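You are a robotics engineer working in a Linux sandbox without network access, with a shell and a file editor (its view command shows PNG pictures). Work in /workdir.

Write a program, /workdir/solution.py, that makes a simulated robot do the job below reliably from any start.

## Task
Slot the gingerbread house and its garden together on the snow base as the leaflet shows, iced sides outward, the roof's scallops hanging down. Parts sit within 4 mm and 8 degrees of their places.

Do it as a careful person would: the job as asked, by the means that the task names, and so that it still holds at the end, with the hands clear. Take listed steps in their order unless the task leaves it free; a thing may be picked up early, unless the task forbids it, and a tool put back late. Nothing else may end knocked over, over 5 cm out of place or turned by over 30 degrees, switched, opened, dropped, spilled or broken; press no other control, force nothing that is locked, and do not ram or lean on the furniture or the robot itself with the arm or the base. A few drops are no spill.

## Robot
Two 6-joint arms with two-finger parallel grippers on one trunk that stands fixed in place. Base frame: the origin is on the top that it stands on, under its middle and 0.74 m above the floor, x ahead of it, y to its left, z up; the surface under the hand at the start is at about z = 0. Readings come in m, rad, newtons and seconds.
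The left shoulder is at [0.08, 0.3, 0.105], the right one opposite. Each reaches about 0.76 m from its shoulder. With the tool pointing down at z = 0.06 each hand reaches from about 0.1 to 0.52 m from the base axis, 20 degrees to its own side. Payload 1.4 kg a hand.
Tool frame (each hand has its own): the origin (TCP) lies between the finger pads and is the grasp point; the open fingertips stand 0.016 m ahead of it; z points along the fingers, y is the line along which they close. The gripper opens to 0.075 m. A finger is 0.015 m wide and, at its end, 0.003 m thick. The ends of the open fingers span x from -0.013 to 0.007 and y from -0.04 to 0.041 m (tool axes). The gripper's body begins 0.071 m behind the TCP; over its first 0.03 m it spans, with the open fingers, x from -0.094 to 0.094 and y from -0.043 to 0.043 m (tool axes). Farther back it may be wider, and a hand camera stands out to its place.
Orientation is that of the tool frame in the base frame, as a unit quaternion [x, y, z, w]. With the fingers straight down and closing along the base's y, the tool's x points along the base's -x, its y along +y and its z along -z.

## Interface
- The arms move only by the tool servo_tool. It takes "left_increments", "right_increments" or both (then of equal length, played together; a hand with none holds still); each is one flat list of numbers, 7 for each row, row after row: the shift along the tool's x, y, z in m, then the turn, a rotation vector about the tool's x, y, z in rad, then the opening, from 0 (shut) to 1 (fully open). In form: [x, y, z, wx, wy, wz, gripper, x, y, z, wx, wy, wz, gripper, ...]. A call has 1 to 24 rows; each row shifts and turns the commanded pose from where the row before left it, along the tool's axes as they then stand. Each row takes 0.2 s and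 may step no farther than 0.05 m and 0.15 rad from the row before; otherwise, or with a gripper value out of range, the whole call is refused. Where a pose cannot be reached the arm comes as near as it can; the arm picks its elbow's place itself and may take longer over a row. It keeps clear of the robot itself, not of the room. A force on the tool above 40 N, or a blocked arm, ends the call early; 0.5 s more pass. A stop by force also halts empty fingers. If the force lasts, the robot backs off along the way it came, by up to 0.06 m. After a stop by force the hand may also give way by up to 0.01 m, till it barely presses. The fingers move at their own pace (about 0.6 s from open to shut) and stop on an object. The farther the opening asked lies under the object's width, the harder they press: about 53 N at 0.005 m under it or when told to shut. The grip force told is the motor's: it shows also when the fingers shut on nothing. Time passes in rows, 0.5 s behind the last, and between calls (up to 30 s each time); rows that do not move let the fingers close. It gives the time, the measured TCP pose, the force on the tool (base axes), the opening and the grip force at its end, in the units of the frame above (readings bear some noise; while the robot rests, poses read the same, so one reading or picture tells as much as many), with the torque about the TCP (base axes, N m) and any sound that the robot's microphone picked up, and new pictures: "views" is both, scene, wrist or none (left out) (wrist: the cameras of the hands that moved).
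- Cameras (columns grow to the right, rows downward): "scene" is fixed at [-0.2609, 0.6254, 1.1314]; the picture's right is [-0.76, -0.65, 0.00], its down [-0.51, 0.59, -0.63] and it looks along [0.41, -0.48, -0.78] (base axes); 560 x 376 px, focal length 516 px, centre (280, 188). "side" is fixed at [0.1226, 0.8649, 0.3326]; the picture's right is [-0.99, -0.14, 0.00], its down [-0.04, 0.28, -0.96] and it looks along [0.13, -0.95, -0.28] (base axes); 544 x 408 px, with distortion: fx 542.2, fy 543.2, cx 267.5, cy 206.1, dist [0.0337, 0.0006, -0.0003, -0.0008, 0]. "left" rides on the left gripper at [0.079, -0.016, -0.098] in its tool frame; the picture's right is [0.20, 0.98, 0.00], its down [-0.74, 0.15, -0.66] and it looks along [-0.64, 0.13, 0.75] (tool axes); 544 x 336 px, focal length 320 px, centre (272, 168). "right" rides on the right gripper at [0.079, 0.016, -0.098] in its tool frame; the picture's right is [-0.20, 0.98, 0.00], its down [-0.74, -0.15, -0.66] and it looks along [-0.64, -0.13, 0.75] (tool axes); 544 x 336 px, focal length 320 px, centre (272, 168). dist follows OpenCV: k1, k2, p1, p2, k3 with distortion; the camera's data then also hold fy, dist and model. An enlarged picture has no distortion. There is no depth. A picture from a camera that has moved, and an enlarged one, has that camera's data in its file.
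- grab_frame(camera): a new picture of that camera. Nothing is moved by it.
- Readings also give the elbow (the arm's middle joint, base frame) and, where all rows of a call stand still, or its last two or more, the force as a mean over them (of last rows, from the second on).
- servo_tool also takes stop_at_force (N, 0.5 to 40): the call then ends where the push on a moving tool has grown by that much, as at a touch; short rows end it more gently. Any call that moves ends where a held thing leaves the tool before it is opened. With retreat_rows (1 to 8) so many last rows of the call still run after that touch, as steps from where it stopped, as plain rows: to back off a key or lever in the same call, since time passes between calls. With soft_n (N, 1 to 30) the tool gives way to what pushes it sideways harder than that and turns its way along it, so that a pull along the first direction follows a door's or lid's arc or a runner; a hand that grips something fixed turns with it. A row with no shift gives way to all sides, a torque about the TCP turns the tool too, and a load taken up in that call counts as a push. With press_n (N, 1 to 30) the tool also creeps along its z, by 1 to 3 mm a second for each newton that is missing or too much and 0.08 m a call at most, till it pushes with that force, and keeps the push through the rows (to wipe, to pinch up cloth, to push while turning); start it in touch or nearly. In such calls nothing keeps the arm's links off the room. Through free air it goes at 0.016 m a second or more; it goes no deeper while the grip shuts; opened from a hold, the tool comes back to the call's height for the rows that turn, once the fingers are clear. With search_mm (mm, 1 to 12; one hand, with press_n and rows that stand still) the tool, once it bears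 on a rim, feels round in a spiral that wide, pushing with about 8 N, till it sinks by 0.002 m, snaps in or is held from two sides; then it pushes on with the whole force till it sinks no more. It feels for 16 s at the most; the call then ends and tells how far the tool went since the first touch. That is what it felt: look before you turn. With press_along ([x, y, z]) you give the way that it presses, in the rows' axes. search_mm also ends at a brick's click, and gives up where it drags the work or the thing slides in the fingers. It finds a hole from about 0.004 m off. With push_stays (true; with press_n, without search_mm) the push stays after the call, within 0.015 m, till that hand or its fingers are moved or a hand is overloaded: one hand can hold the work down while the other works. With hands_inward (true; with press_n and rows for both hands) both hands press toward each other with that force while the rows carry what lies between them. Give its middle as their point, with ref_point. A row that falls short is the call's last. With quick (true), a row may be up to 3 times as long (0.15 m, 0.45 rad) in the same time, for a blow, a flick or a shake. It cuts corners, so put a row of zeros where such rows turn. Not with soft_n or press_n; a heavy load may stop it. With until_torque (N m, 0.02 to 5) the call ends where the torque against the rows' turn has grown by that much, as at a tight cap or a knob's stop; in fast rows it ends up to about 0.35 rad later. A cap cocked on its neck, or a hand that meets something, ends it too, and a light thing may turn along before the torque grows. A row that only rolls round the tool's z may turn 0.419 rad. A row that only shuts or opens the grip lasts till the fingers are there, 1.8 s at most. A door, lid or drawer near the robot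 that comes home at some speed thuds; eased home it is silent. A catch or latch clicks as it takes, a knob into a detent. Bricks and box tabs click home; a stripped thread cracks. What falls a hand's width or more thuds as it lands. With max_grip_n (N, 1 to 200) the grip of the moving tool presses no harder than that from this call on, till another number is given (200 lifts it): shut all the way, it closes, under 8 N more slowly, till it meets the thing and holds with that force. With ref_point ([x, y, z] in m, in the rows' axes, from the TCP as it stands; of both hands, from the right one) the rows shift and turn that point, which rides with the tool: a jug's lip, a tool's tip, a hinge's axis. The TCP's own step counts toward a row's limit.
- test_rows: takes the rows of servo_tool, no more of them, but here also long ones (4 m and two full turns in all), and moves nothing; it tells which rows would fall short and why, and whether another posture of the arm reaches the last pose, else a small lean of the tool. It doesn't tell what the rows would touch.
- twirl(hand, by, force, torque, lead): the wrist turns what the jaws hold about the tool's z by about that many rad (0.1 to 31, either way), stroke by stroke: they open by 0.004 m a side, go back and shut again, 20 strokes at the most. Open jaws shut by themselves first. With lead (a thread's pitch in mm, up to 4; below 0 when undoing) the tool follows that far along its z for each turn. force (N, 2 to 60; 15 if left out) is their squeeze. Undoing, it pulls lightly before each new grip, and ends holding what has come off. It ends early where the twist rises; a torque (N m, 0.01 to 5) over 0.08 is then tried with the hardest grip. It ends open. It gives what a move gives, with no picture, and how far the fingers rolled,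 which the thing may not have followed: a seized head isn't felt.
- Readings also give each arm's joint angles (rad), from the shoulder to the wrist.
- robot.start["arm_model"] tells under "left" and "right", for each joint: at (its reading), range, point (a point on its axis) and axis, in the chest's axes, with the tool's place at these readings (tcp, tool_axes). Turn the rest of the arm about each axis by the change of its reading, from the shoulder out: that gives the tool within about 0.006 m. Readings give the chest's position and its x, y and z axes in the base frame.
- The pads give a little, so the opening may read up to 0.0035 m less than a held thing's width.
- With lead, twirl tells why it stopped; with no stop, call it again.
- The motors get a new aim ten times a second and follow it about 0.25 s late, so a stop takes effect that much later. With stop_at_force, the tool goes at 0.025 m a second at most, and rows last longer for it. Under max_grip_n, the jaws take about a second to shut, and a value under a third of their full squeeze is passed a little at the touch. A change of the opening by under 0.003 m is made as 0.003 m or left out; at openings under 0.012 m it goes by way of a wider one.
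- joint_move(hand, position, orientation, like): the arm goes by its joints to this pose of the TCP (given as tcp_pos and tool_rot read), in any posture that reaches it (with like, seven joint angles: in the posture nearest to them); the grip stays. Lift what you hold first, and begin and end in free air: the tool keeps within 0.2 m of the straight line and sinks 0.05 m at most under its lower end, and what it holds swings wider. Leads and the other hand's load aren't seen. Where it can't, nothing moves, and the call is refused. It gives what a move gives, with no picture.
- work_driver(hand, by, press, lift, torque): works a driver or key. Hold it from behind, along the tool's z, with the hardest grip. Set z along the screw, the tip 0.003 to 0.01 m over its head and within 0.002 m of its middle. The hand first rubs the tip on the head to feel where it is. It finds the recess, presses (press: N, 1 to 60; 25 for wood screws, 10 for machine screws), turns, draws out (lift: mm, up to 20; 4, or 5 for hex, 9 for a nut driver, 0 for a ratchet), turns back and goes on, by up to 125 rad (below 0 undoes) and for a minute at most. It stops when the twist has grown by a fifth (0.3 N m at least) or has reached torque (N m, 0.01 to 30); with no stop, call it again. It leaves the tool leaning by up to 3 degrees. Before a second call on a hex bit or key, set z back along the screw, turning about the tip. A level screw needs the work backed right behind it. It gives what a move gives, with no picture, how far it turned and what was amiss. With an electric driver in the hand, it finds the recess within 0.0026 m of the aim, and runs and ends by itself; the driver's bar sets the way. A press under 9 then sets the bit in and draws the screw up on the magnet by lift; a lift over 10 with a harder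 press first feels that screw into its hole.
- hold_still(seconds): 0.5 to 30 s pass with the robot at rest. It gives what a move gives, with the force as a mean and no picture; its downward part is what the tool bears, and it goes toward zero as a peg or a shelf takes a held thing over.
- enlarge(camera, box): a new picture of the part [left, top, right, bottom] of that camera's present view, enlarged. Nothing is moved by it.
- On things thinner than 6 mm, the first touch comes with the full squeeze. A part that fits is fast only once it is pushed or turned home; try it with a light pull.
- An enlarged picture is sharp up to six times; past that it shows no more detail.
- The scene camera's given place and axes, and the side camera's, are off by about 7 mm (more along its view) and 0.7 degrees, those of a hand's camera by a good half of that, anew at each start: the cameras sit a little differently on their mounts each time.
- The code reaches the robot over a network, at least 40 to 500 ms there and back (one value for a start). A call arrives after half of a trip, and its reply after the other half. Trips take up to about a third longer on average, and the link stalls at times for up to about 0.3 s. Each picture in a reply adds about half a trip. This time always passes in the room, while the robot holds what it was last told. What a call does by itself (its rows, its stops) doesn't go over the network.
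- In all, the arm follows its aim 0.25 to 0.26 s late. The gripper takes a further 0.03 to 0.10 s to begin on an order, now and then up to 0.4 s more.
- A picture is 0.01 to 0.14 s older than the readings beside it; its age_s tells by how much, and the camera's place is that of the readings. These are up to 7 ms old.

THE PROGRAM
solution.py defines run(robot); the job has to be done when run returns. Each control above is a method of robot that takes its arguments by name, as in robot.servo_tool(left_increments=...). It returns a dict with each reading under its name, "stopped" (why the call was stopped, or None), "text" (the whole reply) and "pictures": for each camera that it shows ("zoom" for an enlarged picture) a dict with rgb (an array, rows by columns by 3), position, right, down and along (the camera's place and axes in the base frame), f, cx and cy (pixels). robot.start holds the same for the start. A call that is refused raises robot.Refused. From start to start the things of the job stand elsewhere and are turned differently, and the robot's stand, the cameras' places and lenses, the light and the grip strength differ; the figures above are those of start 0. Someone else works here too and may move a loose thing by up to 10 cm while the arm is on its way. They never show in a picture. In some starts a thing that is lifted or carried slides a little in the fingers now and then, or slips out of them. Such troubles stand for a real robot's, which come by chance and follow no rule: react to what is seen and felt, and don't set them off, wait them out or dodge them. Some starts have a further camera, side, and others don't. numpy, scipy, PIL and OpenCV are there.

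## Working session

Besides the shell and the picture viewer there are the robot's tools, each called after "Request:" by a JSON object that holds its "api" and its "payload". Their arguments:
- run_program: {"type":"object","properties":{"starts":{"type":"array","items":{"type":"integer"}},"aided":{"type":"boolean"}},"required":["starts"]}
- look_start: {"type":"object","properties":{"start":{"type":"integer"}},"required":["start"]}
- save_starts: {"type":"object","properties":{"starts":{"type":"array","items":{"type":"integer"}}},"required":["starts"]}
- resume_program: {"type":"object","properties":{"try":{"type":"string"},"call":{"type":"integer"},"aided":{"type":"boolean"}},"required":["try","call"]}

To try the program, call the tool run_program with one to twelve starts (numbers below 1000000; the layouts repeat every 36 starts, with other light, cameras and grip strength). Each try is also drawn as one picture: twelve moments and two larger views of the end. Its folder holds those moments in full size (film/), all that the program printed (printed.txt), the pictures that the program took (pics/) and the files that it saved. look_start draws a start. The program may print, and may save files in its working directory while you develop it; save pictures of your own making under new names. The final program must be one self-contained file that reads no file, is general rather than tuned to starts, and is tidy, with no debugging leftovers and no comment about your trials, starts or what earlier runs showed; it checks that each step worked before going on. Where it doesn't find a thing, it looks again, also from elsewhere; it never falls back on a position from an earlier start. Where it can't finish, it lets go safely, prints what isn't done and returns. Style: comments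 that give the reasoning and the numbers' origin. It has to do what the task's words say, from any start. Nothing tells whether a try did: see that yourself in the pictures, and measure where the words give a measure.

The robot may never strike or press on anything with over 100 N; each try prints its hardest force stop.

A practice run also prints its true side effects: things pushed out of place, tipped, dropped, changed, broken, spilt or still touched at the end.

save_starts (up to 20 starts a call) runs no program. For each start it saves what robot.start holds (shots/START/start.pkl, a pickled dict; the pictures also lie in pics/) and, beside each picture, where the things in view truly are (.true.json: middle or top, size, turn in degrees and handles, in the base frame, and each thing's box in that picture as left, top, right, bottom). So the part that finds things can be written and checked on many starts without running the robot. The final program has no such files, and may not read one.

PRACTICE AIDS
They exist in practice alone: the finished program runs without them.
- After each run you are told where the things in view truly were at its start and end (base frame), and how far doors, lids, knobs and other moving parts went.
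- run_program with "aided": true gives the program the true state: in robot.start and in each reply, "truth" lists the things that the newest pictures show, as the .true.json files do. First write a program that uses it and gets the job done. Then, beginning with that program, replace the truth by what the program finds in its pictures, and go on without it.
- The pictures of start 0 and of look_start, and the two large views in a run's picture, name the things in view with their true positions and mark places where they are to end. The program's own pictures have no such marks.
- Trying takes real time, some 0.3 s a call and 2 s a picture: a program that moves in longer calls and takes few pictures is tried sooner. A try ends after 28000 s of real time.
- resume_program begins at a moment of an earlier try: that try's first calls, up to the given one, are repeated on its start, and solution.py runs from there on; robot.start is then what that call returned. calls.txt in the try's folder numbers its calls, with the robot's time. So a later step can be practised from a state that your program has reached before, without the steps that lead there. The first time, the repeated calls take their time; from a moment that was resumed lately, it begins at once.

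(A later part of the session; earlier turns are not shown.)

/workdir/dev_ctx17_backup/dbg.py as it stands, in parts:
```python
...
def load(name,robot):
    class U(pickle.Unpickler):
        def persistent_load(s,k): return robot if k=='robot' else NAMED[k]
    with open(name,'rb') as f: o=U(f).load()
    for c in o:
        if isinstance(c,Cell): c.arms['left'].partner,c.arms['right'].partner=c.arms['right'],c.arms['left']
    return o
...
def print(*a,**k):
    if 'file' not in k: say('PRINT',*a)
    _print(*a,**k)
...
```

```bash
cd /workdir/dev; sed -n 290,520p job.py
```

```text
            self.scenery()
            arm.held = None
            arm.open_to(leg.opening)
            with suppress(NoWay):
                arm.slide(arm.withdrawn(arm.tool(), leg.back))

    def lift(self, leg):
        """Draws the held part out of its slot. One that leans there comes out along its own height, and a loose one
        is drawn away from whatever it lies beside."""
        arm, part = leg.arm, leg.part
        up = upright(part)[:3, 2] if part.T[2, 2] > 0.97 else np.array([0, 0, 1])
        if part.name in SWEETS and not leg.origin.entry:
            ups = up + 0.3 * np.array([(0, 0, 0), (1, 0, 0), (-1, 0, 0), (0, 1, 0), (0, -1, 0)])
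            halfway = arm.joints(shift(0.007 * ups) @ arm.tool())
            up = ups[np.nan_to_num(clearance(arm, halfway, arm.opening, self.obstacles(arm), arm.load(), 0.003)).argmax()]
        clear = shift(leg.origin.rise * up) @ arm.tool()
        for _ in range(3):
            with suppress(Stopped):
                arm.slide(clear)
                if arm.holds():
                    return
            if not arm.holds():
                break
        arm.held = None
        raise Lost(part)

    def pictures(self, arm, points):
        """The working hand's view, and the other's: whole, to tell where it is, and enlarged."""
        views = [self.picture(arm.hand), self.picture(arm.partner.hand, points)]
        return views + [self.picture(arm.partner.hand)] if views[1].f > 1.1 * arm.partner.lens['f'] else views

    def is_watched(self, arm):
        """Whether the other hand's camera has the held part in sight."""
        self.scenery()
        other, skin = arm.partner, SKINS[arm.held.name]
        return self.hidden(other, [other.body.T @ other.eye], move(arm.held.T, skin[::len(skin) // 60 + 1]))[0] < 0.9

    def look(self, arm, place, slip=0.001, touching=False):
        """Sees how the held part sits in the fingers, where it may slide by about `slip` and swivel, and how it stands to
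        its place. That takes both hands' cameras: one alone can't tell a slide along its line of sight, so is trusted less."""
        part, watched = arm.held, self.is_watched(arm)
        views = self.pictures(arm, np.vstack([move(T, SKINS[part.name]) for T in (part.T, place.goal())]))
        slip *= 1 if watched else 0.3
        focus = Tie(part, arm.body, arm.seat, [slip, 0.0003, slip, 0.004, 20 * slip, 0.004], inv(arm.seat))
        # A stick is clamped too hard to swivel far, and is so plain that a search for that would find chance likenesses.
        swivels = turn(1, np.array([-0.5, 0.5])) if watched and part.name != 'stick' else ()
        share = self.fit(views, focus, place.ties(), arm if touching else None, swivels)
        if share < SEEN and not arm.holds():
            raise Lost(part)
        return share

    def bring(self, leg, place, again):
        """Carries the held part over its place and brings the other hand's camera to watch from the side.
        If the part shows badly from there, or this is done `again`, chance picks another side."""
        arm, goal, skin = leg.arm, place.goal(), SKINS[place.kind]
        tool = goal @ inv(arm.seat)
        blockers = self.needs(arm, [tool, arm.withdrawn(tool, leg.back)])
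        with suppress(Stopped):
            self.park(arm.partner, blockers)
        self.travel(arm, arm.destination(shift(0, 0, place.rise) @ tool))
        sight = goal[:3, 3] - (tool @ arm.eye)[:3, 3]
        aside = np.array([sight[1], -sight[0], 0]) / np.hypot(*sight[:2])
        # To be seen: the part's foot as it enters, and the lower end of its body, which the fingers may hide.
        points = [move(shift(0, 0, height) @ goal, skin[skin[:, 2] < top])
                  for height, top in ((place.entry + 0.004, 0.001), (place.rise, 0.03))]
        points = np.vstack([group[::len(group) // 10 + 1] for group in points])
        for chance in (0.4 * again, 0.4, 0.6):
            facings = np.array([aside, -aside]) + (0, 0, 0.6) + RANDOM.uniform(-1, 1, (2, 3)) * chance + (0, 0, chance)
            self.watch(arm.partner, points, facings, blockers)
            if self.look(arm, place, 0.002) > 0.4 and self.is_watched(arm):
                return

    @staticmethod
    def misses(arm, place):
        """How far the tips of the held part are beside their places, and how far above them."""
        tips = TIPS[place.kind]
        x, y, z = (move(arm.tool() @ arm.seat, tips) - move(place.goal(), tips)).T
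        return np.hypot(x, y), z

    @staticmethod
    def above(arm, place, height):
        """The tool's pose that holds the part at this height over its place. There is known to be room for the hand only
        as it was brought here, so a part that has swivelled far has to be brought anew."""
        T = shift(0, 0, height) @ place.goal() @ inv(arm.seat)
        if np.linalg.norm(twist(inv(arm.tool()) @ T)[3:]) > 0.2:
            raise NoWay('the part has swivelled')
        return T

    def insert(self, arm, place):
        """Gets the held part into its slot. It won't slide in from the rim, so a miss means a new aim."""
        entry = place.entry
        for _ in range(4):
            with suppress(Stopped):
                hover = self.above(arm, place, entry + 0.007)
                arm.slide(hover)
                arm.settle(hover, arm.seat[:3, 3], 0.002, 3)
                arm.relax()
                for _ in range(2):
                    self.look(arm, place)
                    arm.align(self.above(arm, place, entry), move(arm.seat, TIPS[place.kind]), 0.0004)
                arm.dip(self.misses(arm, place)[1].max() - max(entry - 0.006, -0.001), arm.seat[:3, 3])
                self.look(arm, place, touching=True)
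                aside, heights = self.misses(arm, place)
                # Being lower than the rim proves the aim. Without a slot, the aim itself has to be seen.
                entered = heights.max() < max(entry - 0.0015, place.near) and (entry or aside.max() < 0.0017)
                if entered and (entry < MESH or self.mesh(arm, place)) and self.lower(arm, place):
                    return True
        arm.slide(shift(0, 0, place.rise - self.misses(arm, place)[1].min()) @ arm.tool())
        return False

    def mesh(self, arm, place):
        """A gable has to find the walls' slots once more, half way down. There is no room for a run-up in there,
        so the aim is mended by nudges."""
        point = move(arm.seat, (0, 0, 0.016))
        for _ in range(4):
            arm.slide(self.above(arm, place, MESH + 0.007), 0.002)
            self.look(arm, place, touching=True)
            arm.settle(self.above(arm, place, max(self.misses(arm, place)[1].mean(), MESH + 0.003)), point, 0.0008)
            arm.dip(self.misses(arm, place)[1].max() - MESH + 0.008, point)
            self.look(arm, place, touching=True)
            if self.misses(arm, place)[1].max() < MESH - 0.004:
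                return True
        return False

    def lower(self, arm, place):
        """Takes the part nearly home, in stages that are too short to press hard if it catches."""
        if place.kind == 'stick':  # it has room to lean in its hole, and jams there unless it is pressed home
            arm.dip(self.misses(arm, place)[1].max() + 0.003, arm.seat[:3, 3])
            self.look(arm, place, touching=True)
        last = np.inf
        while (heights := self.misses(arm, place)[1]).max() > place.near:
            if heights.max() > last - 0.001:
                return False
            last = heights.max()
            arm.slide(self.above(arm, place, max(heights.min() - 0.011, 0.001)), 0.002)
            self.look(arm, place, touching=True)
        return True

    def deliver(self, leg):
        """Puts the held part in its place. If that fails it goes back where it came from, or to a rest."""
        arm, part = leg.arm, leg.part
        for count, place in enumerate((leg.place, leg.place, leg.origin, leg.origin, *self.rests(part)[:3])):
            with suppress(Stopped):
                costs = self.options(leg, place)
                if np.isfinite(costs.min()):
                    arm.seat = arm.seat @ inv(GRASPS[part.name].symmetries[costs.argmin()])
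                    self.bring(leg, place, count > 0)
                    if self.insert(arm, place):
                        return place
        # The last resort is to lower it till it nearly touches whatever is below.
        poses = shift(np.outer(np.arange(0, 0.4, 0.002), (0, 0, -1))) @ arm.tool()
        q = arm.joints(poses)
        q = q[np.cumprod(slack(q) > 0) > 0]
        arm.slide(poses[np.cumprod(clearance(arm, q[1:], arm.opening, self.obstacles(arm), arm.load()) > 0.001).sum()])
        raise Stopped('the part could not be put anywhere')

    def carry(self, leg):
        """Carries out a leg, and tells where the part was put."""
        with self.holding(leg):
            self.lift(leg)
            place = self.deliver(leg)
        leg.part.T = place.goal()
        return place

    def inspect(self, arm, place):
        """Sees where a part has come to rest, with both cameras as they stand, and from closer if that isn't convincing."""
        part = place.part
        share = self.fit(self.pictures(arm, move(part.T, SKINS[part.name])), Tie(part, None, part.T, SEATED), place.ties())
        for seen in [place] + place.carriers:
            seen.seen = seen.part.T
        if share < (SURE if part.name in SWEETS else SEEN) or not place.holds(part):
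            self.confirm(place)

    def confirm(self, place):
        """Takes a second opinion, by edges and colours. A part that was felt to go in counts as placed unless the
        pictures speak against it."""
        part, self.snapshots = place.part, []
        self.study(part.name, part.T)
        guesses = [(place.goal(), SEATED), (part.T, SEATED)] + [(place.goal() @ T, LEANING) for T in ASKEW.get(part.name, ())]
        share, likeness = self.weigh(part, [Tie(part, None, T, spread, shift(part.shape.middle)) for T, spread in guesses])
        if share > SEEN:
            place.seen = part.T
            place.part = part if place.holds(part) else None
        elif likeness < -0.2:
            place.part = None
            raise Lost(part)
        else:
            part.T = place.seen = place.goal()

    @contextmanager
    def trying(self, step):
        """Tells of a step that fails, and lets the work go on."""
        try:
            yield
        except Lost as lost:
            part, self.snapshots = lost.args[0], []
            print(f'{step}: the {part.name} is not where it should be')
            self.lost.append(part)
        except (Stopped, self.robot.Refused, ValueError) as trouble:  # the last comes from a fit that breaks down
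            print(f'{step}: {trouble}')

    def fill(self, place):
        """A place takes one to three legs if all goes well; the others are for what goes wrong."""
        failed, enough = place.failed, len(place.failed) + 5
        for _ in range(8):
            with self.trying(place.name):
                leg = self.next_leg(place)
                if not leg:
                    print(f'{place.name}: no part was found that a hand can take there')
                    return
                leg.blame = min(len(failed), 1)  # a single failure may be bad luck
                failed.append(leg)
                end = self.carry(leg)
                if end is place:
                    place.part, place.seen = leg.part, leg.part.T
                    self.inspect(leg.arm, place)
                elif end is leg.place:
                    failed.pop()
            if place.part or len(failed) >= enough:
                return

    def review(self):
        """Looks at the work from all round, since a later step may have upset an earlier one."""
        self.snapshots = []
        corners = np.array([(0.24, -0.05, 0.03), (0.24, 0.1, 0.03), (0.45, 0.025, 0.16)])
        for arm in self.arms.values():
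            self.make_room(arm)
            for facing in ((-1, 0.4 * SIDE[arm.hand], 1), (0.1, SIDE[arm.hand], 0.9)):
                self.snapshot(arm, corners, [facing], (0.27, 0.4))
        overview = self.snapshots
        for place in self.places:
```

```bash
cd /workdir/dev; cat cell.py
```

```text
from plan import *
from contextlib import contextmanager, suppress
#--
# ---------------------------------------------------------------------------------------------------------------
# The work cell: where everything is, how that is seen, and how the arms get about.
# Spreads are in m along x, y, z and in rad about them.
# ---------------------------------------------------------------------------------------------------------------
FIXED_CAMERA_DOUBT = [0.006, 0.006, 0.012, 0.01, 0.01, 0.01]  # the data sheet's 7 mm and 0.7 degrees
HAND_CAMERA_DOUBT = [0.003, 0.003, 0.007, 0.005, 0.005, 0.005]
STAND_DOUBT = [0.012, 0.012, 0.0005, 0.0005, 0.0005, 0.035]  # what the grid in Cell.locate leaves open
STANDING = [0.001, 0.002, 0.0003, 0.005, 0.03, 0.012]  # the play of a part in a rack
LYING = [0.003, 0.003, 0.00015, 0.01, 0.01, 0.1]  # a loose part on the ground
PARKED = np.array([(swing, -0.45, elbow, 1.1, np.pi / 2, 0) for swing in (0, -0.3, -0.6) for elbow in (1.95, 1.45)])
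OUTLOOKS = np.array([(x, y, 0.03) for x in (0.22, 0.33, 0.45) for y in (-0.37, -0.2, 0.025, 0.22, 0.39)])
# A loose part that hasn't been found yet may lie anywhere in this layer.
BLANKET = Thing('blanket', Shape().box(50, 600, -520, 560, 0, 35, 'unknown').done())


class Cell:
    def __init__(self, robot):
        self.robot = robot
        self.arms = {hand: Arm(robot, hand) for hand in SIDE}
        self.arms['left'].partner, self.arms['right'].partner = self.arms['right'], self.arms['left']
        self.kit = [Thing(kind, SHAPES[kind]) for kind in ('base', 'board')]
        self.parts = [Thing(kind, SHAPES[kind], T) for kind, T in RACKED]
        self.stand, self.room = Thing('stand', POLE, rough=True), Thing('room', ROOM)
        self.snapshots = []

    def scenery(self):
        """All that a camera may see, with the arms and what they hold where they are now."""
        things = self.kit + self.parts + [self.stand]
        for arm in self.arms.values():
            arm.body.T, arm.body.shape = arm.tool(), gripper_shape(arm.opening)
            frames = arm.frames(arm.q)
            things += [arm.body] + [Thing(arm.hand, shape, frames[k], rough=True) for k, shape in LINK_SHAPES.items()]
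            if arm.held:
                arm.held.T = arm.body.T @ arm.seat
        return things

    def hiders(self):
        """A copy of the robot as it stands now, for what it hides in a picture."""
        return [Thing(thing.name, thing.shape, thing.T, rough=True) for thing in self.scenery() if thing.rough]

    def fixtures(self, arm, spared):
        """All that can't get out of an arm's way, the other arm's foot included, but for one part."""
        foot = Thing('arm', Balls(*(values[:4] for values in arm.partner.balls(PARKED[1], 0))))
        plates = Thing('plates', PLATES, self.stand.T)
        return self.kit + [part for part in self.parts if part is not spared] + [self.stand, self.room, foot, plates]

    def obstacles(self, arm):
        self.scenery()
        other = arm.partner
        bulks = other.balls(other.q, other.opening), (other.tool()[None, :3, 3], np.array([SHY]))
        return self.fixtures(arm, arm.held) + [Thing('arm', Balls(*bulk)) for bulk in bulks]

    def locate(self, pictures):
        """Finds the robot's place in the kit's frame with the fixed cameras: the model's colours are tried at a grid
        of places and turns, and the best of them are refined by their edges."""
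        pictures = {name: pictures[name] for name in ('scene', 'side') if name in pictures}
        x, y, yaw = (a.ravel() for a in np.meshgrid(*[np.arange(-0.2, 0.201, 0.0125)] * 2, np.radians(np.arange(-20, 21, 4))))
        middle = np.array([0.35, 0.025, 0])
        places = shift(middle + np.c_[x, y, 0 * x]) @ turn(2, yaw) @ shift(-middle)
        view = View(pictures['scene'], Thing('camera', None, camera_pose(pictures['scene'])))
        caster = Caster(view, self.kit + self.parts)
        pixels = np.stack(np.meshgrid(*(np.arange(-20.0, n + 20, 3) for n in view.size)), -1).reshape(-1, 2)
        faces, depth = caster.cast(pixels)
        chosen = np.random.default_rng(0).permutation(np.nonzero(faces >= 0)[0])[:600]
        points = view.T[:3, 3] + view.rays(pixels[chosen]) * depth[chosen, None]
        model = Probes.emphasise(caster.colours[faces[chosen]])
        model -= model.mean(0)
        scores = []
        for chunk in np.array_split(places, 12):
            seen = Probes.emphasise(view.sample(view.project(move(chunk, points))[0], 2.0))
            seen -= seen.mean(1, keepdims=True)
            scores.append((seen * model).sum((1, 2)) / np.sqrt((seen ** 2).sum((1, 2)) + 1))
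        scores, results = np.concatenate(scores), []
        for _ in range(4):
            best = scores.argmax()
            scores[np.hypot(x - x[best], y - y[best]) < 0.03] = -np.inf
            self.stand_at(inv(places[best]))
            cameras = {name: Thing(name, None, self.stand.T @ camera_pose(picture)) for name, picture in pictures.items()}
            ties = [Tie(self.stand, None, self.stand.T, STAND_DOUBT, self.stand.T @ shift(middle))]
            ties += [Tie(cameras[name], self.stand, camera_pose(pictures[name]), FIXED_CAMERA_DOUBT) for name in pictures]
            things = self.scenery()
            fit = Fit([(View(picture, cameras[name]), things) for name, picture in pictures.items()], ties).run()
            results.append((fit.support(), self.stand.T))
            if results[-1][0] > 0.5:
                break
        support, T = max(results, key=lambda result: result[0])
        self.stand_at(T)
        return support

    def stand_at(self, T):
        self.stand.T = T
        for arm in self.arms.values():
            arm.stand = T

    def picture(self, hand, points=None):
        """A hand camera's picture, enlarged to hold just these points, but to no less than the model's 0.33 mm a pixel."""
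        arm = self.arms[hand]
        whole = View(arm.lens, arm.body, arm.eye)
        if points is not None:
            px, depth = whole.project(points)
            size = whole.size * min(1, max(*((np.ptp(px, axis=0) + 24) / whole.size), 0.00033 * whole.f / depth.mean()))
            corner = np.clip((px.min(0) + px.max(0) - size) / 2, 0, whole.size - size)
            if size[0] < 0.85 * whole.size[0]:
                box = [int(v) for v in (*corner, *(corner + size))]
                return View(self.robot.enlarge(camera=hand, box=box)['pictures']['zoom'], arm.body, arm.eye)
        return View(self.robot.grab_frame(camera=hand)['pictures'][hand], arm.body, arm.eye)

    def fit(self, views, focus=None, ties=(), touching=None, upsets=()):
        """Fits the tools and the things with ties to the views, and tells how well the part in `focus` shows. An arm
        that is `touching` something bends, so nothing is learnt about it then."""
        arms = {arm: view for view in views for arm in self.arms.values() if view.mount is arm.body}
        for arm, view in arms.items():
            if arm is not touching:
                self.regain(arm, view, focus and focus.thing)
        things = self.scenery()
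        scenes = [(view, things) for view in views]
        ties = [*ties, *(Tie(arm.body, None, arm.body.T, arm.doubt()[0] + (arm is touching) * 16 * arm.SCATTER)
                         for arm in arms)]
        fit, share = fit_part(scenes, focus, ties, upsets) if focus else (Fit(scenes, ties).run(), 0)
        for arm in arms:
            if arm is not touching and any(view.mount is arm.body and fit.support(view=view) > SEEN for view in views):
                arm.learn(arm.body.T, fit.spread(arm.body))
            if arm.held and share > 0.4:
                arm.seat = inv(arm.body.T) @ arm.held.T
        if focus and share < 0.35 and not focus.base:
            focus.thing.T = focus.T
        return share

    def regain(self, arm, view, part):
        """In a few postures the tool lies up to 12 mm from where the arm's model has it. So a view that fits badly, leaving
        the part in question aside, is fitted with more doubt, and the model takes that in if it is clearly better."""
        things = [Thing(thing.name, thing.shape, thing.T, rough=True) if thing is part else thing for thing in self.scenery()]

        def fitted(doubt):
            arm.body.T = arm.tool()
            return Fit([(view, things)], [Tie(arm.body, None, arm.body.T, arm.doubt()[0] + doubt)]).run()
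        usual = fitted(0).support()
        if usual < 0.4 and (wide := fitted(arm.ASTRAY)).support() > max(usual + 0.15, 0.5):
            arm.covariance[30:, 30:] += arm.ASTRAY
            arm.learn(arm.body.T, wide.spread(arm.body))

    @staticmethod
    def resting(part, T=None):
        """The tie of a part that waits to be taken, where it is thought to be or at T."""
        T = part.T if T is None else T
        if part.name not in SWEETS and T[2, 2] > 0.95:
            return Tie(part, None, T, STANDING)
        # Nothing in a picture tells how a round thing is turned, so that is not left to chance.
        spread = LYING[:5] + [0.002] if part.name == 'gumdrop' and T[2, 2] > 0.95 else LYING
        return Tie(part, None, T, spread, inv(T) @ shift(move(T, part.shape.middle)))

    def find_eye(self, arm, pictures):
        """Finds how the hand camera sits on its mount from the outline of the open fingers."""
        camera = Thing('camera', None, camera_mount(arm.hand))
        fingers = [Thing('finger', shape, shift(0, side * arm.opening / 2, 0)) for side, shape in FINGERS.items()]
        Fit([(View(picture, camera), fingers) for picture in pictures], [Tie(camera, None, camera.T, HAND_CAMERA_DOUBT)]).run()
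        arm.eye = camera.T

    def travel(self, arm, goal, margin=0.012):
        """Takes the arm to these joint angles on a free way. It slows at corners, which it would cut otherwise."""
        way = route(arm, goal, self.obstacles(arm), arm.load(), margin) if slack(goal) > 0 else None
        if way is None:
            raise NoWay('no free way')
        path = []
        for a, b in zip(way, way[1:]):
            share = np.linspace(0, np.pi, int(span(a, b) / 0.02) + 4)[1:]
            path.append(a + np.outer((1 - np.cos(share)) / 2, b - a))
        arm.follow(np.vstack(path))
        arm.relax()

    def needs(self, arm, poses):
        """The room that an arm is going to take at these poses of its tool."""
        return [Thing('arm', Balls(*arm.balls(q, arm.opening))) for q in map(arm.joints, poses) if slack(q) > 0]

    def park(self, arm, blockers=()):
        """Draws the arm in, and swings it out or up where the other arm needs the room. Its fingers open, out of the view."""
        gap = clearance(arm, PARKED, 0.075, self.obstacles(arm) + list(blockers), most=0.05)
        home = PARKED[gap.round(3).argmax()]
        if span(arm.q, home) > 0.03:
            self.travel(arm, home, 0.02)
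        arm.open_wide()

    def make_room(self, arm, blockers=()):
        """Parks the other arm. If this one bars its way, it is parked first."""
        try:
            self.park(arm.partner, blockers)
        except Stopped:
            self.park(arm)
            self.park(arm.partner, blockers)

    def vantages(self, arm, points, facings, blockers=(), distance=(0.2, 0.6)):
        """Joint angles from which the hand camera sees the points, the best first. `facings`: good sides to see them from."""
        target, facings = points.mean(0), facings / np.linalg.norm(facings, axis=1)[:, None]
        things = self.obstacles(arm) + [*blockers, BLANKET]
        # Where there is little room, any side will do, and the target may lie near the picture's edge.
        for count, spread, squint in ((20000, 0.6, 0.15), (150000, 2, 0.5)):
            toward = RANDOM.standard_normal((count, 3)) * spread + RANDOM.choice(facings, count)
            toward /= np.linalg.norm(toward, axis=1)[:, None]
            far, aside = RANDOM.uniform(*distance, count), RANDOM.uniform(-squint, squint, count)
            right = np.cross(toward, RANDOM.standard_normal((count, 3)))
            right /= np.linalg.norm(right, axis=1)[:, None]
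            cameras = shift(target + toward * far[:, None])
            cameras[:, :3, :3] = np.stack([right, np.cross(right, toward), -toward], -1)
            # The fingers fill the picture's lower half, so the target goes into the upper one.
            cameras = cameras @ turn(1, aside) @ turn(0, -0.18)
            q = arm.joints(cameras @ inv(arm.eye))
            # Gingerbread shows well against the table, and badly against the brown walls beyond it.
            behind = target - toward * target[2] / np.maximum(toward[:, 2:], 0.01)
            dim = (np.abs(behind[:, :2] - (0.335, 0.02)) > (0.365, 0.5)).any(1)
            cost = 3 * (1 - (toward @ facings.T).max(1)) + 3 * far + 0.7 * span(q, arm.q) + dim + 3 * aside ** 2
            order = np.argsort(cost)
            order = order[((slack(q) > 0.12) & (toward[:, 2] > 0.1))[order]][:count // 16]
            order = np.concatenate([rows[clearance(arm, q[rows], 0.075, things, most=0.03) > 0.025]
                                    for rows in np.array_split(order, len(order) // 1500 + 1)])
            # Of those that look from about the same side, the best one stays.
            order = order[np.sort(np.unique(np.rint(4 * toward[order]), axis=0, return_index=True)[1])]
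            if len(order) >= 6:
                break
        cost = cost[order] + 4 * self.hidden(arm, cameras[order], points)
        return q[order[np.argsort(cost)]]

    def hidden(self, arm, cameras, points):
        """For each pose of this arm's camera, the share of the points that it can't see."""
        screens = [thing for thing in self.scenery() if thing.name != arm.hand and thing is not arm.partner.held]
        shares = []
        for T in cameras:
            view = View(arm.lens, Thing('camera', None, T))
            px, depth = view.project(points)
            inside = ((px > 0) & (px < view.size)).all(1) & (depth > 0)
            shares.append(1 - np.sum(Caster(view, screens).cast(px[inside])[1] > depth[inside] - 0.004) / len(points))
        return np.array(shares)

    def watch(self, arm, *args, **options):
        """Takes the hand camera to a vantage, if there is one that it can get to. There the fingers open, out of the view."""
        q = self.vantages(arm, *args, **options)
        for _ in range(3):
            if len(q):
                with suppress(Stopped):
                    self.travel(arm, q[0], 0.02)
                    return arm.open_wide()
                q = q[span(q, q[0]) > 0.25]

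    def wake(self):
        """Finds the kit, lifts the hands clear and learns how their cameras sit."""
        if self.locate(self.robot.start['pictures']) < 0.4:
            raise Stopped('the kit is not in sight')
        for hand, arm in self.arms.items():
            pictures = [self.robot.start['pictures'][hand]]
            raised = inverse_kinematics(hand, shift(0, 0, 0.028) @ arm.measured)
            # The wrist can't point straight down much higher than this, so the hand tips outward as it rises on.
            tipped = inverse_kinematics(hand, shift(-0.02, 0, 0.1) @ about(arm.measured[:3, 3], turn(1, -0.45)) @ arm.measured)
            for q in (raised, tipped):
                arm.follow(np.linspace(arm.q, q, 8)[1:])
                pictures.append(self.robot.grab_frame(camera=hand)['pictures'][hand])
            self.find_eye(arm, pictures)

    def survey(self):
        """Each hand looks over its own side and the snow base from several sides, which also teaches its arm's errors."""
        for arm in self.arms.values():
            s = SIDE[arm.hand]
            for y, facing in ((0.25 * s, (-0.6, 0, 1)), (0.2 * s, (0, 0.7 * s, 1)), (HOUSE_Y / 1000, (0, s, 0.9)),
                              (HOUSE_Y / 1000, (-0.7, 0.3 * s, 1)), (0.25 * s, (0.2, -0.4 * s, 1))):
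                self.snapshot(arm, move(shift(0.35, y, 0.03), [(-0.05, 0, 0), (0.05, 0, 0)]), [facing], (0.27, 0.4))
            self.park(arm)

    def snapshot(self, arm, points, facings, distance):
        """Takes a picture from a vantage and keeps it, with the robot as it stands in it."""
        self.watch(arm, points, np.array(facings), distance=distance)
        view = self.picture(arm.hand)
        self.fit([view])
        robot = self.hiders()
        self.snapshots.append((view.fix(), robot))
        return view

    def onlooker(self, point):
        """The arm on this point's side, with the other one out of its way."""
        arm = self.arms['left' if point[1] > HOUSE_Y / 1000 else 'right']
        self.make_room(arm)
        return arm

    def study(self, kind, T):
        """Takes two close snapshots of where a part should be, the second across the first."""
        points = move(T, SKINS[kind][::len(SKINS[kind]) // 8 + 1])
        arm = self.onlooker(points.mean(0))
        around = [(np.cos(a), np.sin(a), 1) for a in np.arange(8) * np.pi / 4]
        x, y, _ = self.snapshot(arm, points, around, (0.2, 0.35)).T[:3, 3] - points.mean(0)
        self.snapshot(arm, points, [(y, -x, np.hypot(x, y)), (-y, x, np.hypot(x, y))], (0.2, 0.35))

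    def glances(self, part, snapshots):
        """Snapshots, beside what would be in them without this part."""
        others = [self.room] + self.kit + [other for other in self.parts if other is not part]
        return [Glance(view, others + robot) for view, robot in snapshots]

    def likeness(self, part, snapshots):
        """How far the colours bear out that the part is where it is thought to be: from -1 (gone) to 1."""
        return vote(self.glances(part, snapshots), part.shape.spots(80), part.T)

    def polish(self, focus, snapshots):
        """Fits a part's edges in snapshots, and tells how well it shows."""
        part = focus.thing
        things = self.kit + [other for other in self.parts if other is not part] + [part]
        share = fit_part([(view, things + robot) for view, robot in snapshots], focus)[1]
        if share < 0.35:
            part.T = focus.T
        return share

    def weigh(self, part, guesses):
        """Fits the part in the snapshots from each of these ties, and keeps what edges and colours together favour.
        The first guess is the likeliest, so it has a head start. Gives the share of edges and the likeness."""
        results = []
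        for guess in guesses:
            part.T = guess.T
            share, likeness = self.polish(guess, self.snapshots), self.likeness(part, self.snapshots)
            results.append((share + likeness + 0.1 * (not results), share, likeness, part.T))
        _, share, likeness, part.T = max(results, key=lambda result: result[0])
        return share, likeness

    def spot(self, part, likely, allowed):
        """The pose that the snapshots' colours favour most for a part, and its vote. Besides the `likely` poses it is
        tried all over the table, standing and lying, and then ever closer to the three best spots.
        `allowed` tells for points of the table whether the part's middle may be there."""
        glances, shape = self.glances(part, self.snapshots), part.shape
        attitudes = turn(1, np.array([0, 0.5, -0.5]) * np.pi) @ shift(-shape.middle)

        def tried(draws, attitude, count):
            spots = shape.spots(count)
            poses = grounded(shift(draws * (1, 1, 0)) @ turn(2, draws[:, 2]) @ attitudes[attitude], spots[0])
            return poses, vote(glances, spots, poses) - ~allowed(draws[:, :2])
        points = GRID[::3, ::3].reshape(-1, 2)
        scores = tried(np.c_[points, RANDOM.uniform(-np.pi, np.pi, len(points))], RANDOM.integers(0, 3, len(points)), 30)[1]
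        found = list(zip(vote(glances, shape.spots(80), likely) + 0.05 - ~allowed(move(likely, shape.middle)[:, :2]), likely))
        for _ in range(3):
            best, attitude = np.r_[points[scores.argmax()], 0], RANDOM.integers(0, 3, 3000)
            scores[np.linalg.norm(points - best[:2], axis=1) < 0.03] = -2
            reach = np.array([0.4 * np.ptp(shape.corners)] * 2 + [np.pi])
            for narrowing in (1, 0.25, 0.08):
                draws = best + narrowing * reach * RANDOM.uniform(-1, 1, (len(attitude), 3))
                poses, votes = tried(draws, attitude, 80)
                best, attitude = draws[votes.argmax()], np.full(400, attitude[votes.argmax()])
            found.append((votes.max(), poses[votes.argmax()]))
        return max(found, key=lambda entry: entry[0])

    def find(self, part, likely):
        """Looks for a part from more and more outlooks, the nearest first. Whatever has its colours is studied closely,
        and is believed only if it has its edges too: the board's rim or a shadow may get a good vote."""
        last = part.T
        outlooks = sorted(OUTLOOKS, key=lambda point: np.linalg.norm(point - last[:3, 3]))
        ruled_out = np.zeros((0, 2))
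        if not self.snapshots:
            self.study(part.name, last)
            # A part that slips out mostly drops into the slot below it. Its edges tell that better than its colours.
            if part.name not in SWEETS:
                near = likely[np.linalg.norm((likely - last)[:, :3, 3], axis=1) < 0.05]
                share, likeness = self.weigh(part, [self.resting(part, T) for T in near])
                if share > SEEN and likeness > -0.1:
                    return True
                part.T = last
        while outlooks and len(ruled_out) < 6:
            score, T = self.spot(part, likely, lambda points: (cdist(points, ruled_out) > 0.015).all(1))
            if score > 0.25:
                middle = move(T, part.shape.middle)[None, :2]
                self.study(part.name, T)
                score, part.T = self.spot(part, likely, lambda points: cdist(points, middle)[:, 0] < 0.03)
                if score > 0.15 and self.polish(self.resting(part), self.snapshots[-2:]) > SEEN:
                    return True
                part.T, ruled_out = last, np.vstack([ruled_out, middle])
            else:
                point = outlooks.pop(0)
                self.snapshot(self.onlooker(point), point[None], [(0, 0, 1)], (0.25, 0.4))
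        return False
```

```bash
cat > /tmp/sheet.py <<'E'
import cv2,glob,os,numpy as np,sys
run,a,b=sys.argv[1],int(sys.argv[2]),int(sys.argv[3]);only=sys.argv[4] if len(sys.argv)>4 else ''
num=lambda f:int(os.path.basename(f).split('_')[0])
fs=[f for f in sorted(glob.glob(f'/workdir/runs/{run}/pics/*.png'),key=num) if a<=num(f)<=b and only in f]
ims=[]
for f in fs:
    im=cv2.imread(f);bl,g,r=[im[...,i].astype(float) for i in range(3)]
    m=((r>80)&(g<0.36*r)&(bl>0.8*g)).astype(np.uint8)
    n,lab,st,ce=cv2.connectedComponentsWithStats(cv2.morphologyEx(m,cv2.MORPH_OPEN,np.ones((3,3))))
    order=[i for i in np.argsort(-st[:,4]) if i and st[i,4]>60][:2]
    for i in order:
        cx,cy=ce[i];h=int(max(32,1.1*max(st[i,2:4])))
        c=cv2.resize(cv2.getRectSubPix(im,(2*h,2*h),(float(cx),float(cy))),(160,160),interpolation=cv2.INTER_CUBIC)
        cv2.putText(c,os.path.basename(f)[:-4],(2,12),0,0.45,(0,255,255),1);ims.append(c)
print(len(fs),len(ims))
ims=ims[:80]
while len(ims)%10: ims.append(np.zeros_like(ims[0]))
cv2.imwrite('/tmp/s.jpg',np.vstack([np.hstack(ims[i:i+10]) for i in range(0,len(ims),10)]))
E
cd /workdir/runs/073_start21; awk '$2>1000 && $2<1600 && NR%25==0' calls.txt | tr '\n' ';'; python3 /tmp/sheet.py 073_start21 0 110 right; cp /tmp/s.jpg /tmp/s1.jpg; python3 /tmp/sheet.py 073_start21 740 940 right; cd /workdir/dev; grep -n "gumdrop" model.py plan.py vision.py shape.py
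```

```text
650 1036.5 s servo_tool;675 1076.5 s servo_tool;700 1137.1 s servo_tool;725 1167.6 s grab_frame;750 1224.3 s joint_move;775 1263.4 s enlarge;800 1291.2 s servo_tool;825 1361.2 s servo_tool;850 1401.3 s grab_frame;875 1424.5 s servo_tool;900 1448.3 s grab_frame;925 1489.3 s servo_tool;950 1534.3 s servo_tool;975 1564.9 s servo_tool;14 6
29 30
model.py:84:    gumdrop=Shape().lathe([(7.5, 0), (8.6, 1.2), (8.6, 12), (5.6, 19.5), (1.5, 20.7)], 'red').done(),
model.py:95:SWEETS = ('gumdrop', 'gumdrop', 'chimney')  # these are strewn about
plan.py:112:        folds = dict(stick=24, gumdrop=24, chimney=4, ridge=2).get(kind, 1)
plan.py:118:        elif kind == 'gumdrop':
```

View /tmp/s1.jpg

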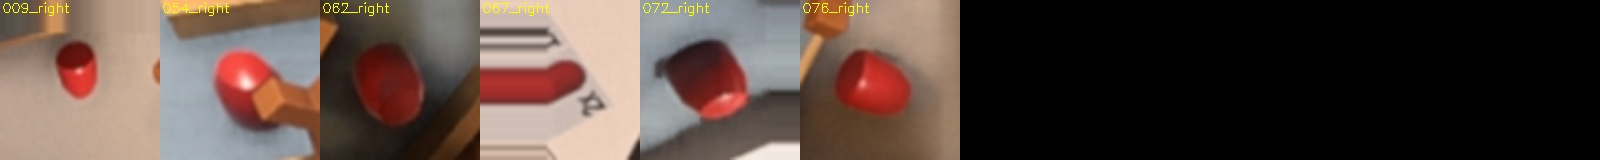

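View /tmp/s.jpg

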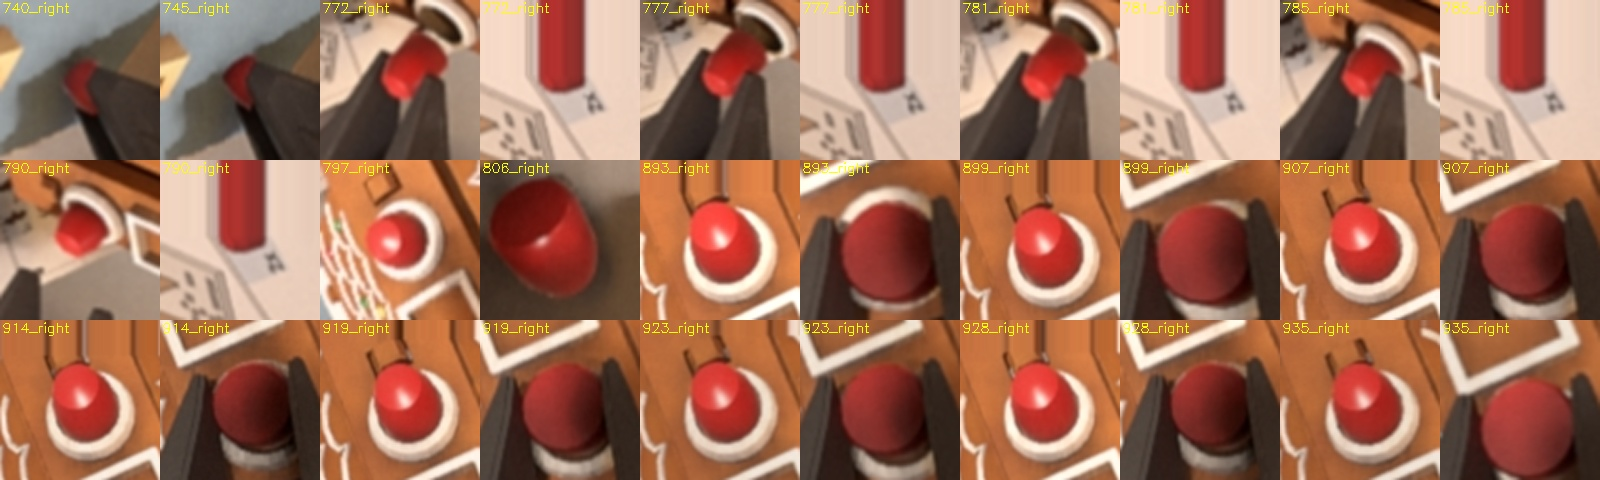

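```bash
cat > /tmp/full.py <<'E'
import cv2,glob,os,numpy as np,sys
run,a,b=sys.argv[1],int(sys.argv[2]),int(sys.argv[3]);only=sys.argv[4] if len(sys.argv)>4 else ''
num=lambda f:int(os.path.basename(f).split('_')[0])
fs=[f for f in sorted(glob.glob(f'/workdir/runs/{run}/pics/*.png'),key=num) if a<=num(f)<=b and only in f]
print(len(fs));step=max(1,-(-len(fs)//20));fs=fs[::step]
ims=[]
for f in fs:
    im=cv2.resize(cv2.imread(f),(400,247),interpolation=cv2.INTER_AREA);cv2.putText(im,os.path.basename(f),(5,18),0,0.6,(0,255,255),2);ims.append(im)
while len(ims)%4: ims.append(np.zeros_like(ims[0]))
cv2.imwrite('/tmp/f.jpg',np.vstack([np.hstack(ims[i:i+4]) for i in range(0,len(ims),4)]))
E
python3 /tmp/full.py 073_start21 798 895
```

```text
28
```

View /tmp/f.jpg

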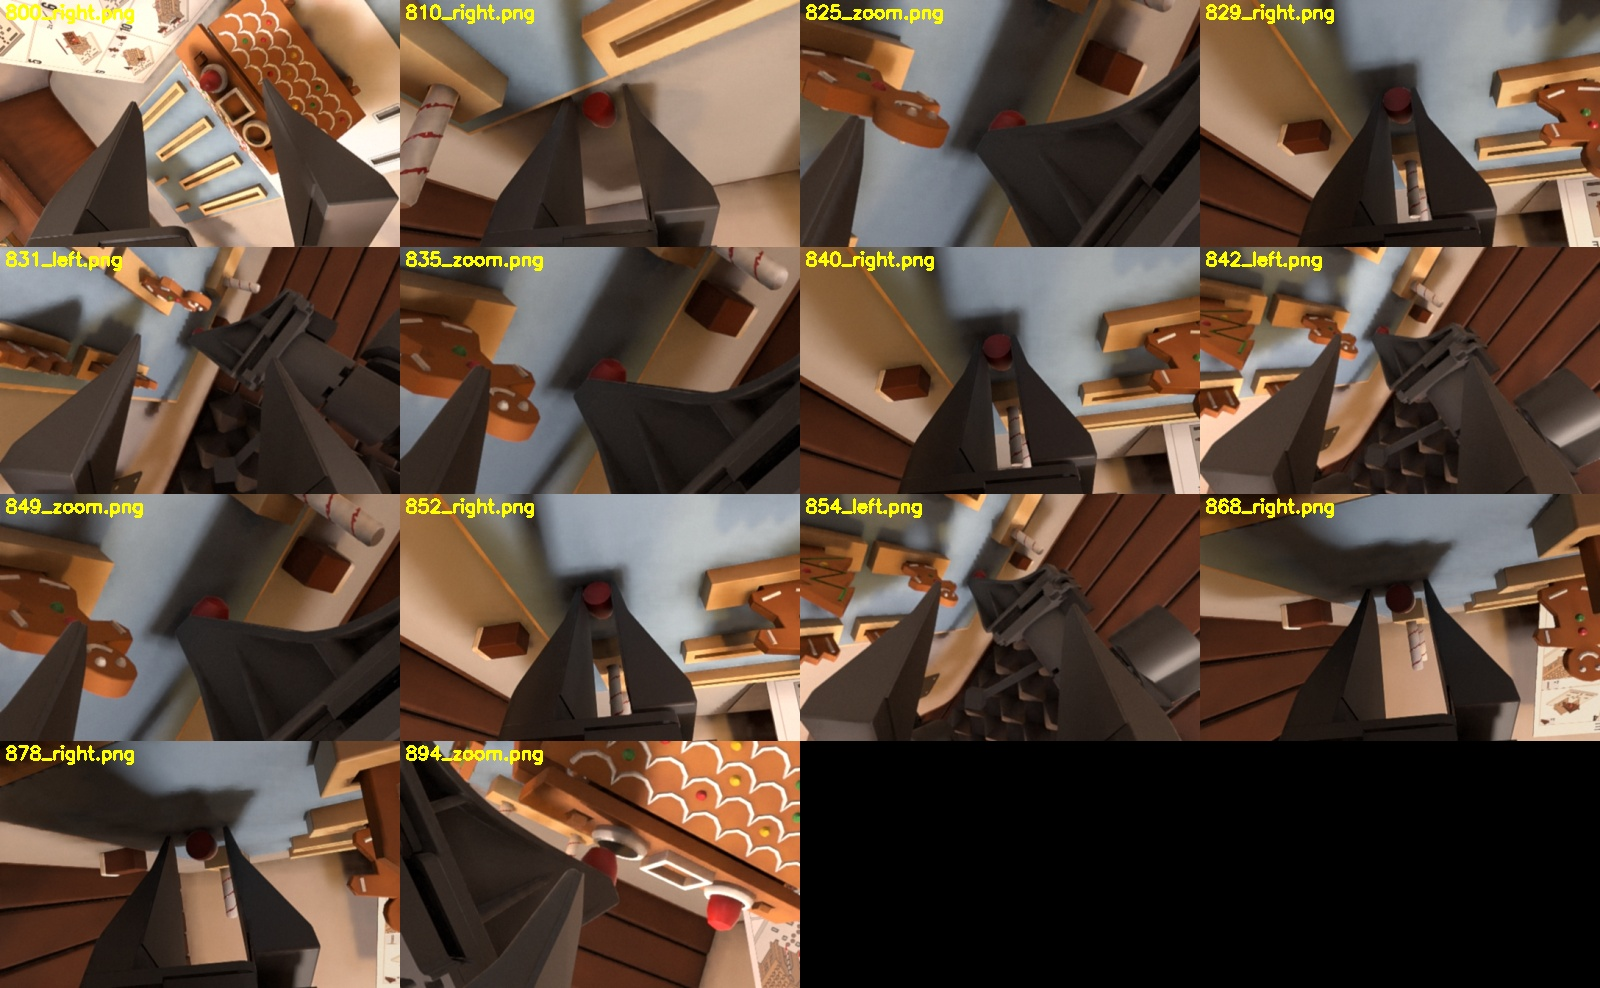

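```bash
cd /workdir/runs/073_start24; python3 /tmp/full.py 073_start24 760 2100 right; sed -n 95,170p /workdir/dev/plan.py; ls /workdir/shots | tr '\n' ' '; python3 - <<'E'
import json,glob
for d in sorted(glob.glob('/workdir/shots/*'),key=lambda d:int(d.split('/')[-1])):
    S=set()
    for f in glob.glob(d+'/**/*.true.json',recursive=True):
        j=json.load(open(f));j=j if isinstance(j,list) else j.get('things',j)
        for t in j:
            if 'gumdrop' in t['name']: S.add(tuple(t['middle']))
    print(d.split('/')[-1],[s for s in S if s[2]<0.0195])
E
```

```text
196
                    # An end may be tighter than the margin; the way has to widen from there.
                    wanted = np.minimum(margin, (end_gaps + 0.06 * span(q[:, None], ends)).min(1))
                    if (gap(q) < wanted).any():
                        cost[i, j] = cost[j, i] = np.inf
                        break
                    free[i, j] = free[j, i] = True
            else:
                return nodes[way]
    return None


class Grasps:
    """All ways to hold a kind of part. `poses[k, c]` is the tool in the part's frame for grasp c, turned by the part's
    k-th symmetry. `cost` favours a grip over the part's middle, where a push from below doesn't swivel it."""

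    def __init__(self, kind):
        shape = SHAPES[kind]
        folds = dict(stick=24, gumdrop=24, chimney=4, ridge=2).get(kind, 1)
        self.symmetries = turn(2, 2 * np.pi * np.arange(folds) / folds)
        across_x, across_z = turn(2, np.pi / 2), turn(0, np.pi / 2)
        # A pinch: its middle (mm), a turn that brings y to its direction, its width, how far (mm) ahead of the TCP, a cost.
        if kind == 'stick':
            pinches = [((0, 0, z), np.eye(4), 10, ahead, abs(z - 42) / 60) for z in (26, 34, 42, 50) for ahead in (6, 12)]
        elif kind == 'gumdrop':
            pinches = [((0, 0, z), np.eye(4), 17, ahead, 0.0) for z in (9, 12) for ahead in (9, 13)]
            # One that lies can also be taken by its ends, if need be from above the board's edge beside it.
            pinches += [((0, 0, 10.3), across_z, 21.5, ahead, ahead / 10) for ahead in (12, 17.5)]
        elif kind == 'chimney':
            pinches = [((0, 0, z), np.eye(4), 20, ahead, 0.0) for z in (14, 20, 26) for ahead in (7, 12)]
            pinches += [((0, 0, 18), across_z, 36, 12, 0.5)]
        elif kind == 'ridge':
            # The roofs come up close under it, so the shallower the grip, the more the hand may lean.
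            pinches = [((x, 0, z), np.eye(4), 36, ahead, abs(x) / 40 + (z - 4) / 8)
                       for x in range(-60, 61, 10) for z, ahead in ((4, 8), (5, 13), (7, 13))]
            pinches += [((x, y, 4), across_z, 8, 11, 2 + abs(x) / 40) for x in (-67, 67) for y in (-10, 0, 10)]
        else:
            grid = np.stack(np.meshgrid(np.arange(-66, 67, 6), np.arange(6, 118, 6)), -1).reshape(-1, 2)
            inside = -outside(shape.solids[0][0] * 1000, grid)
            pinches = [((0, -u, v), across_x, 7, 7, abs(u) / 30 + max(0, 9 - deep) / 4)
                       for (u, v), deep in zip(grid, inside) if deep > 4.9]
        # The chimney has few pinches and may lie in a tight spot, so it gets finer steps.
        rolls = turn(1, np.radians(np.arange(0, 360, 5 if kind == 'chimney' else 15)))
        rolls = (rolls[:, None] @ turn(2, np.array([0, np.pi]))).reshape(-1, 4, 4)
        poses = np.concatenate([shift(np.array(p) / 1000) @ axis @ rolls @ shift(0, 0, -ahead / 1000)
                                for p, axis, _, ahead, _ in pinches])
        width, ahead, cost = (np.repeat([pinch[k] for pinch in pinches], len(rolls)) for k in (2, 3, 4))
        # How far the part reaches back between the fingers: the hand has to back off that much to come free.
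        back = -move(inv(poses), SKINS[kind])
        depth = np.where((back[..., 0] > -0.012) & (back[..., 0] < 0.03 + np.maximum(back[..., 2], 0)), back[..., 2], -1).max(1)
        keep = (depth < 0.05) & (back[..., 2].max(1) < 0.075)
        self.poses, self.width, self.back = self.symmetries[:, None] @ poses[keep], width[keep] / 1000, depth[keep] + 0.026
        self.cost = cost[keep] + np.maximum(depth[keep] - 0.015, 0) * 25
        self.opening = self.width + LEEWAY


def grasp_costs(arm, tools, back, opening, place, things, strict=True):
    """What it costs this arm to take or leave a part at each pose of its tool (inf: it can't). The part is to go
    straight up out of the place, and the open hand straight back. A plan is `strict`, to leave room for an uneven grip."""
    there, withdrawn, risen = q = arm.joints(np.array([tools, arm.withdrawn(tools, back), shift(0, 0, place.rise) @ tools]))
    room = slack(q).min(0)
    cost = np.where(room > (0.05 if strict else 0.02), 8 * np.maximum(0.2 - room, 0) + 0.4 * (1 + tools[..., 2, 2]), np.inf)
    for width in np.unique(opening):
        for step, shut in ((there, 0), (there, LEEWAY), (withdrawn, 0), ((there + withdrawn) / 2, 0), (risen, LEEWAY)):
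            rows = np.isfinite(cost) & (opening == width)
            gap = clearance(arm, step[rows], width - shut, things, most=0.008)
            cost[rows] += np.where(gap > (0.001 if strict else 0), (0.008 - gap) ** 2 * 25000, np.inf)
        # The hand tilts by up to 3 degrees while it aims, so its back is better off with more room: near the house,
        # and where a sweet lies among the other parts.
        in_house, strewn = place.name not in ('origin', 'rest'), place.name == 'origin' and place.kind in SWEETS
        rows = np.isfinite(cost) & (opening == width) & (in_house or strewn)
        cost[rows] += 300 * (0.005 - clearance(arm, there[rows], width - LEEWAY * in_house, things, most=0.005, sway=0.055))
    # Nothing should stand between the hand camera and the fingers.
    rows = np.isfinite(cost)
    sight = move(tools[rows], np.outer(np.arange(0.1, 0.8, 0.04), arm.eye[:3, 3]))
    cost[rows] += 1.5 * (gaps(sight, np.zeros(1), things, most=0.003) < 0.002)
    return cost
0 1 10 11 12 13 14 15 16 17 18 19 2 3 36 37 38 4 45 5 6 7 8 Traceback (most recent call last):
  File "<stdin>", line 7, in <module>
KeyError: 'middle'
```

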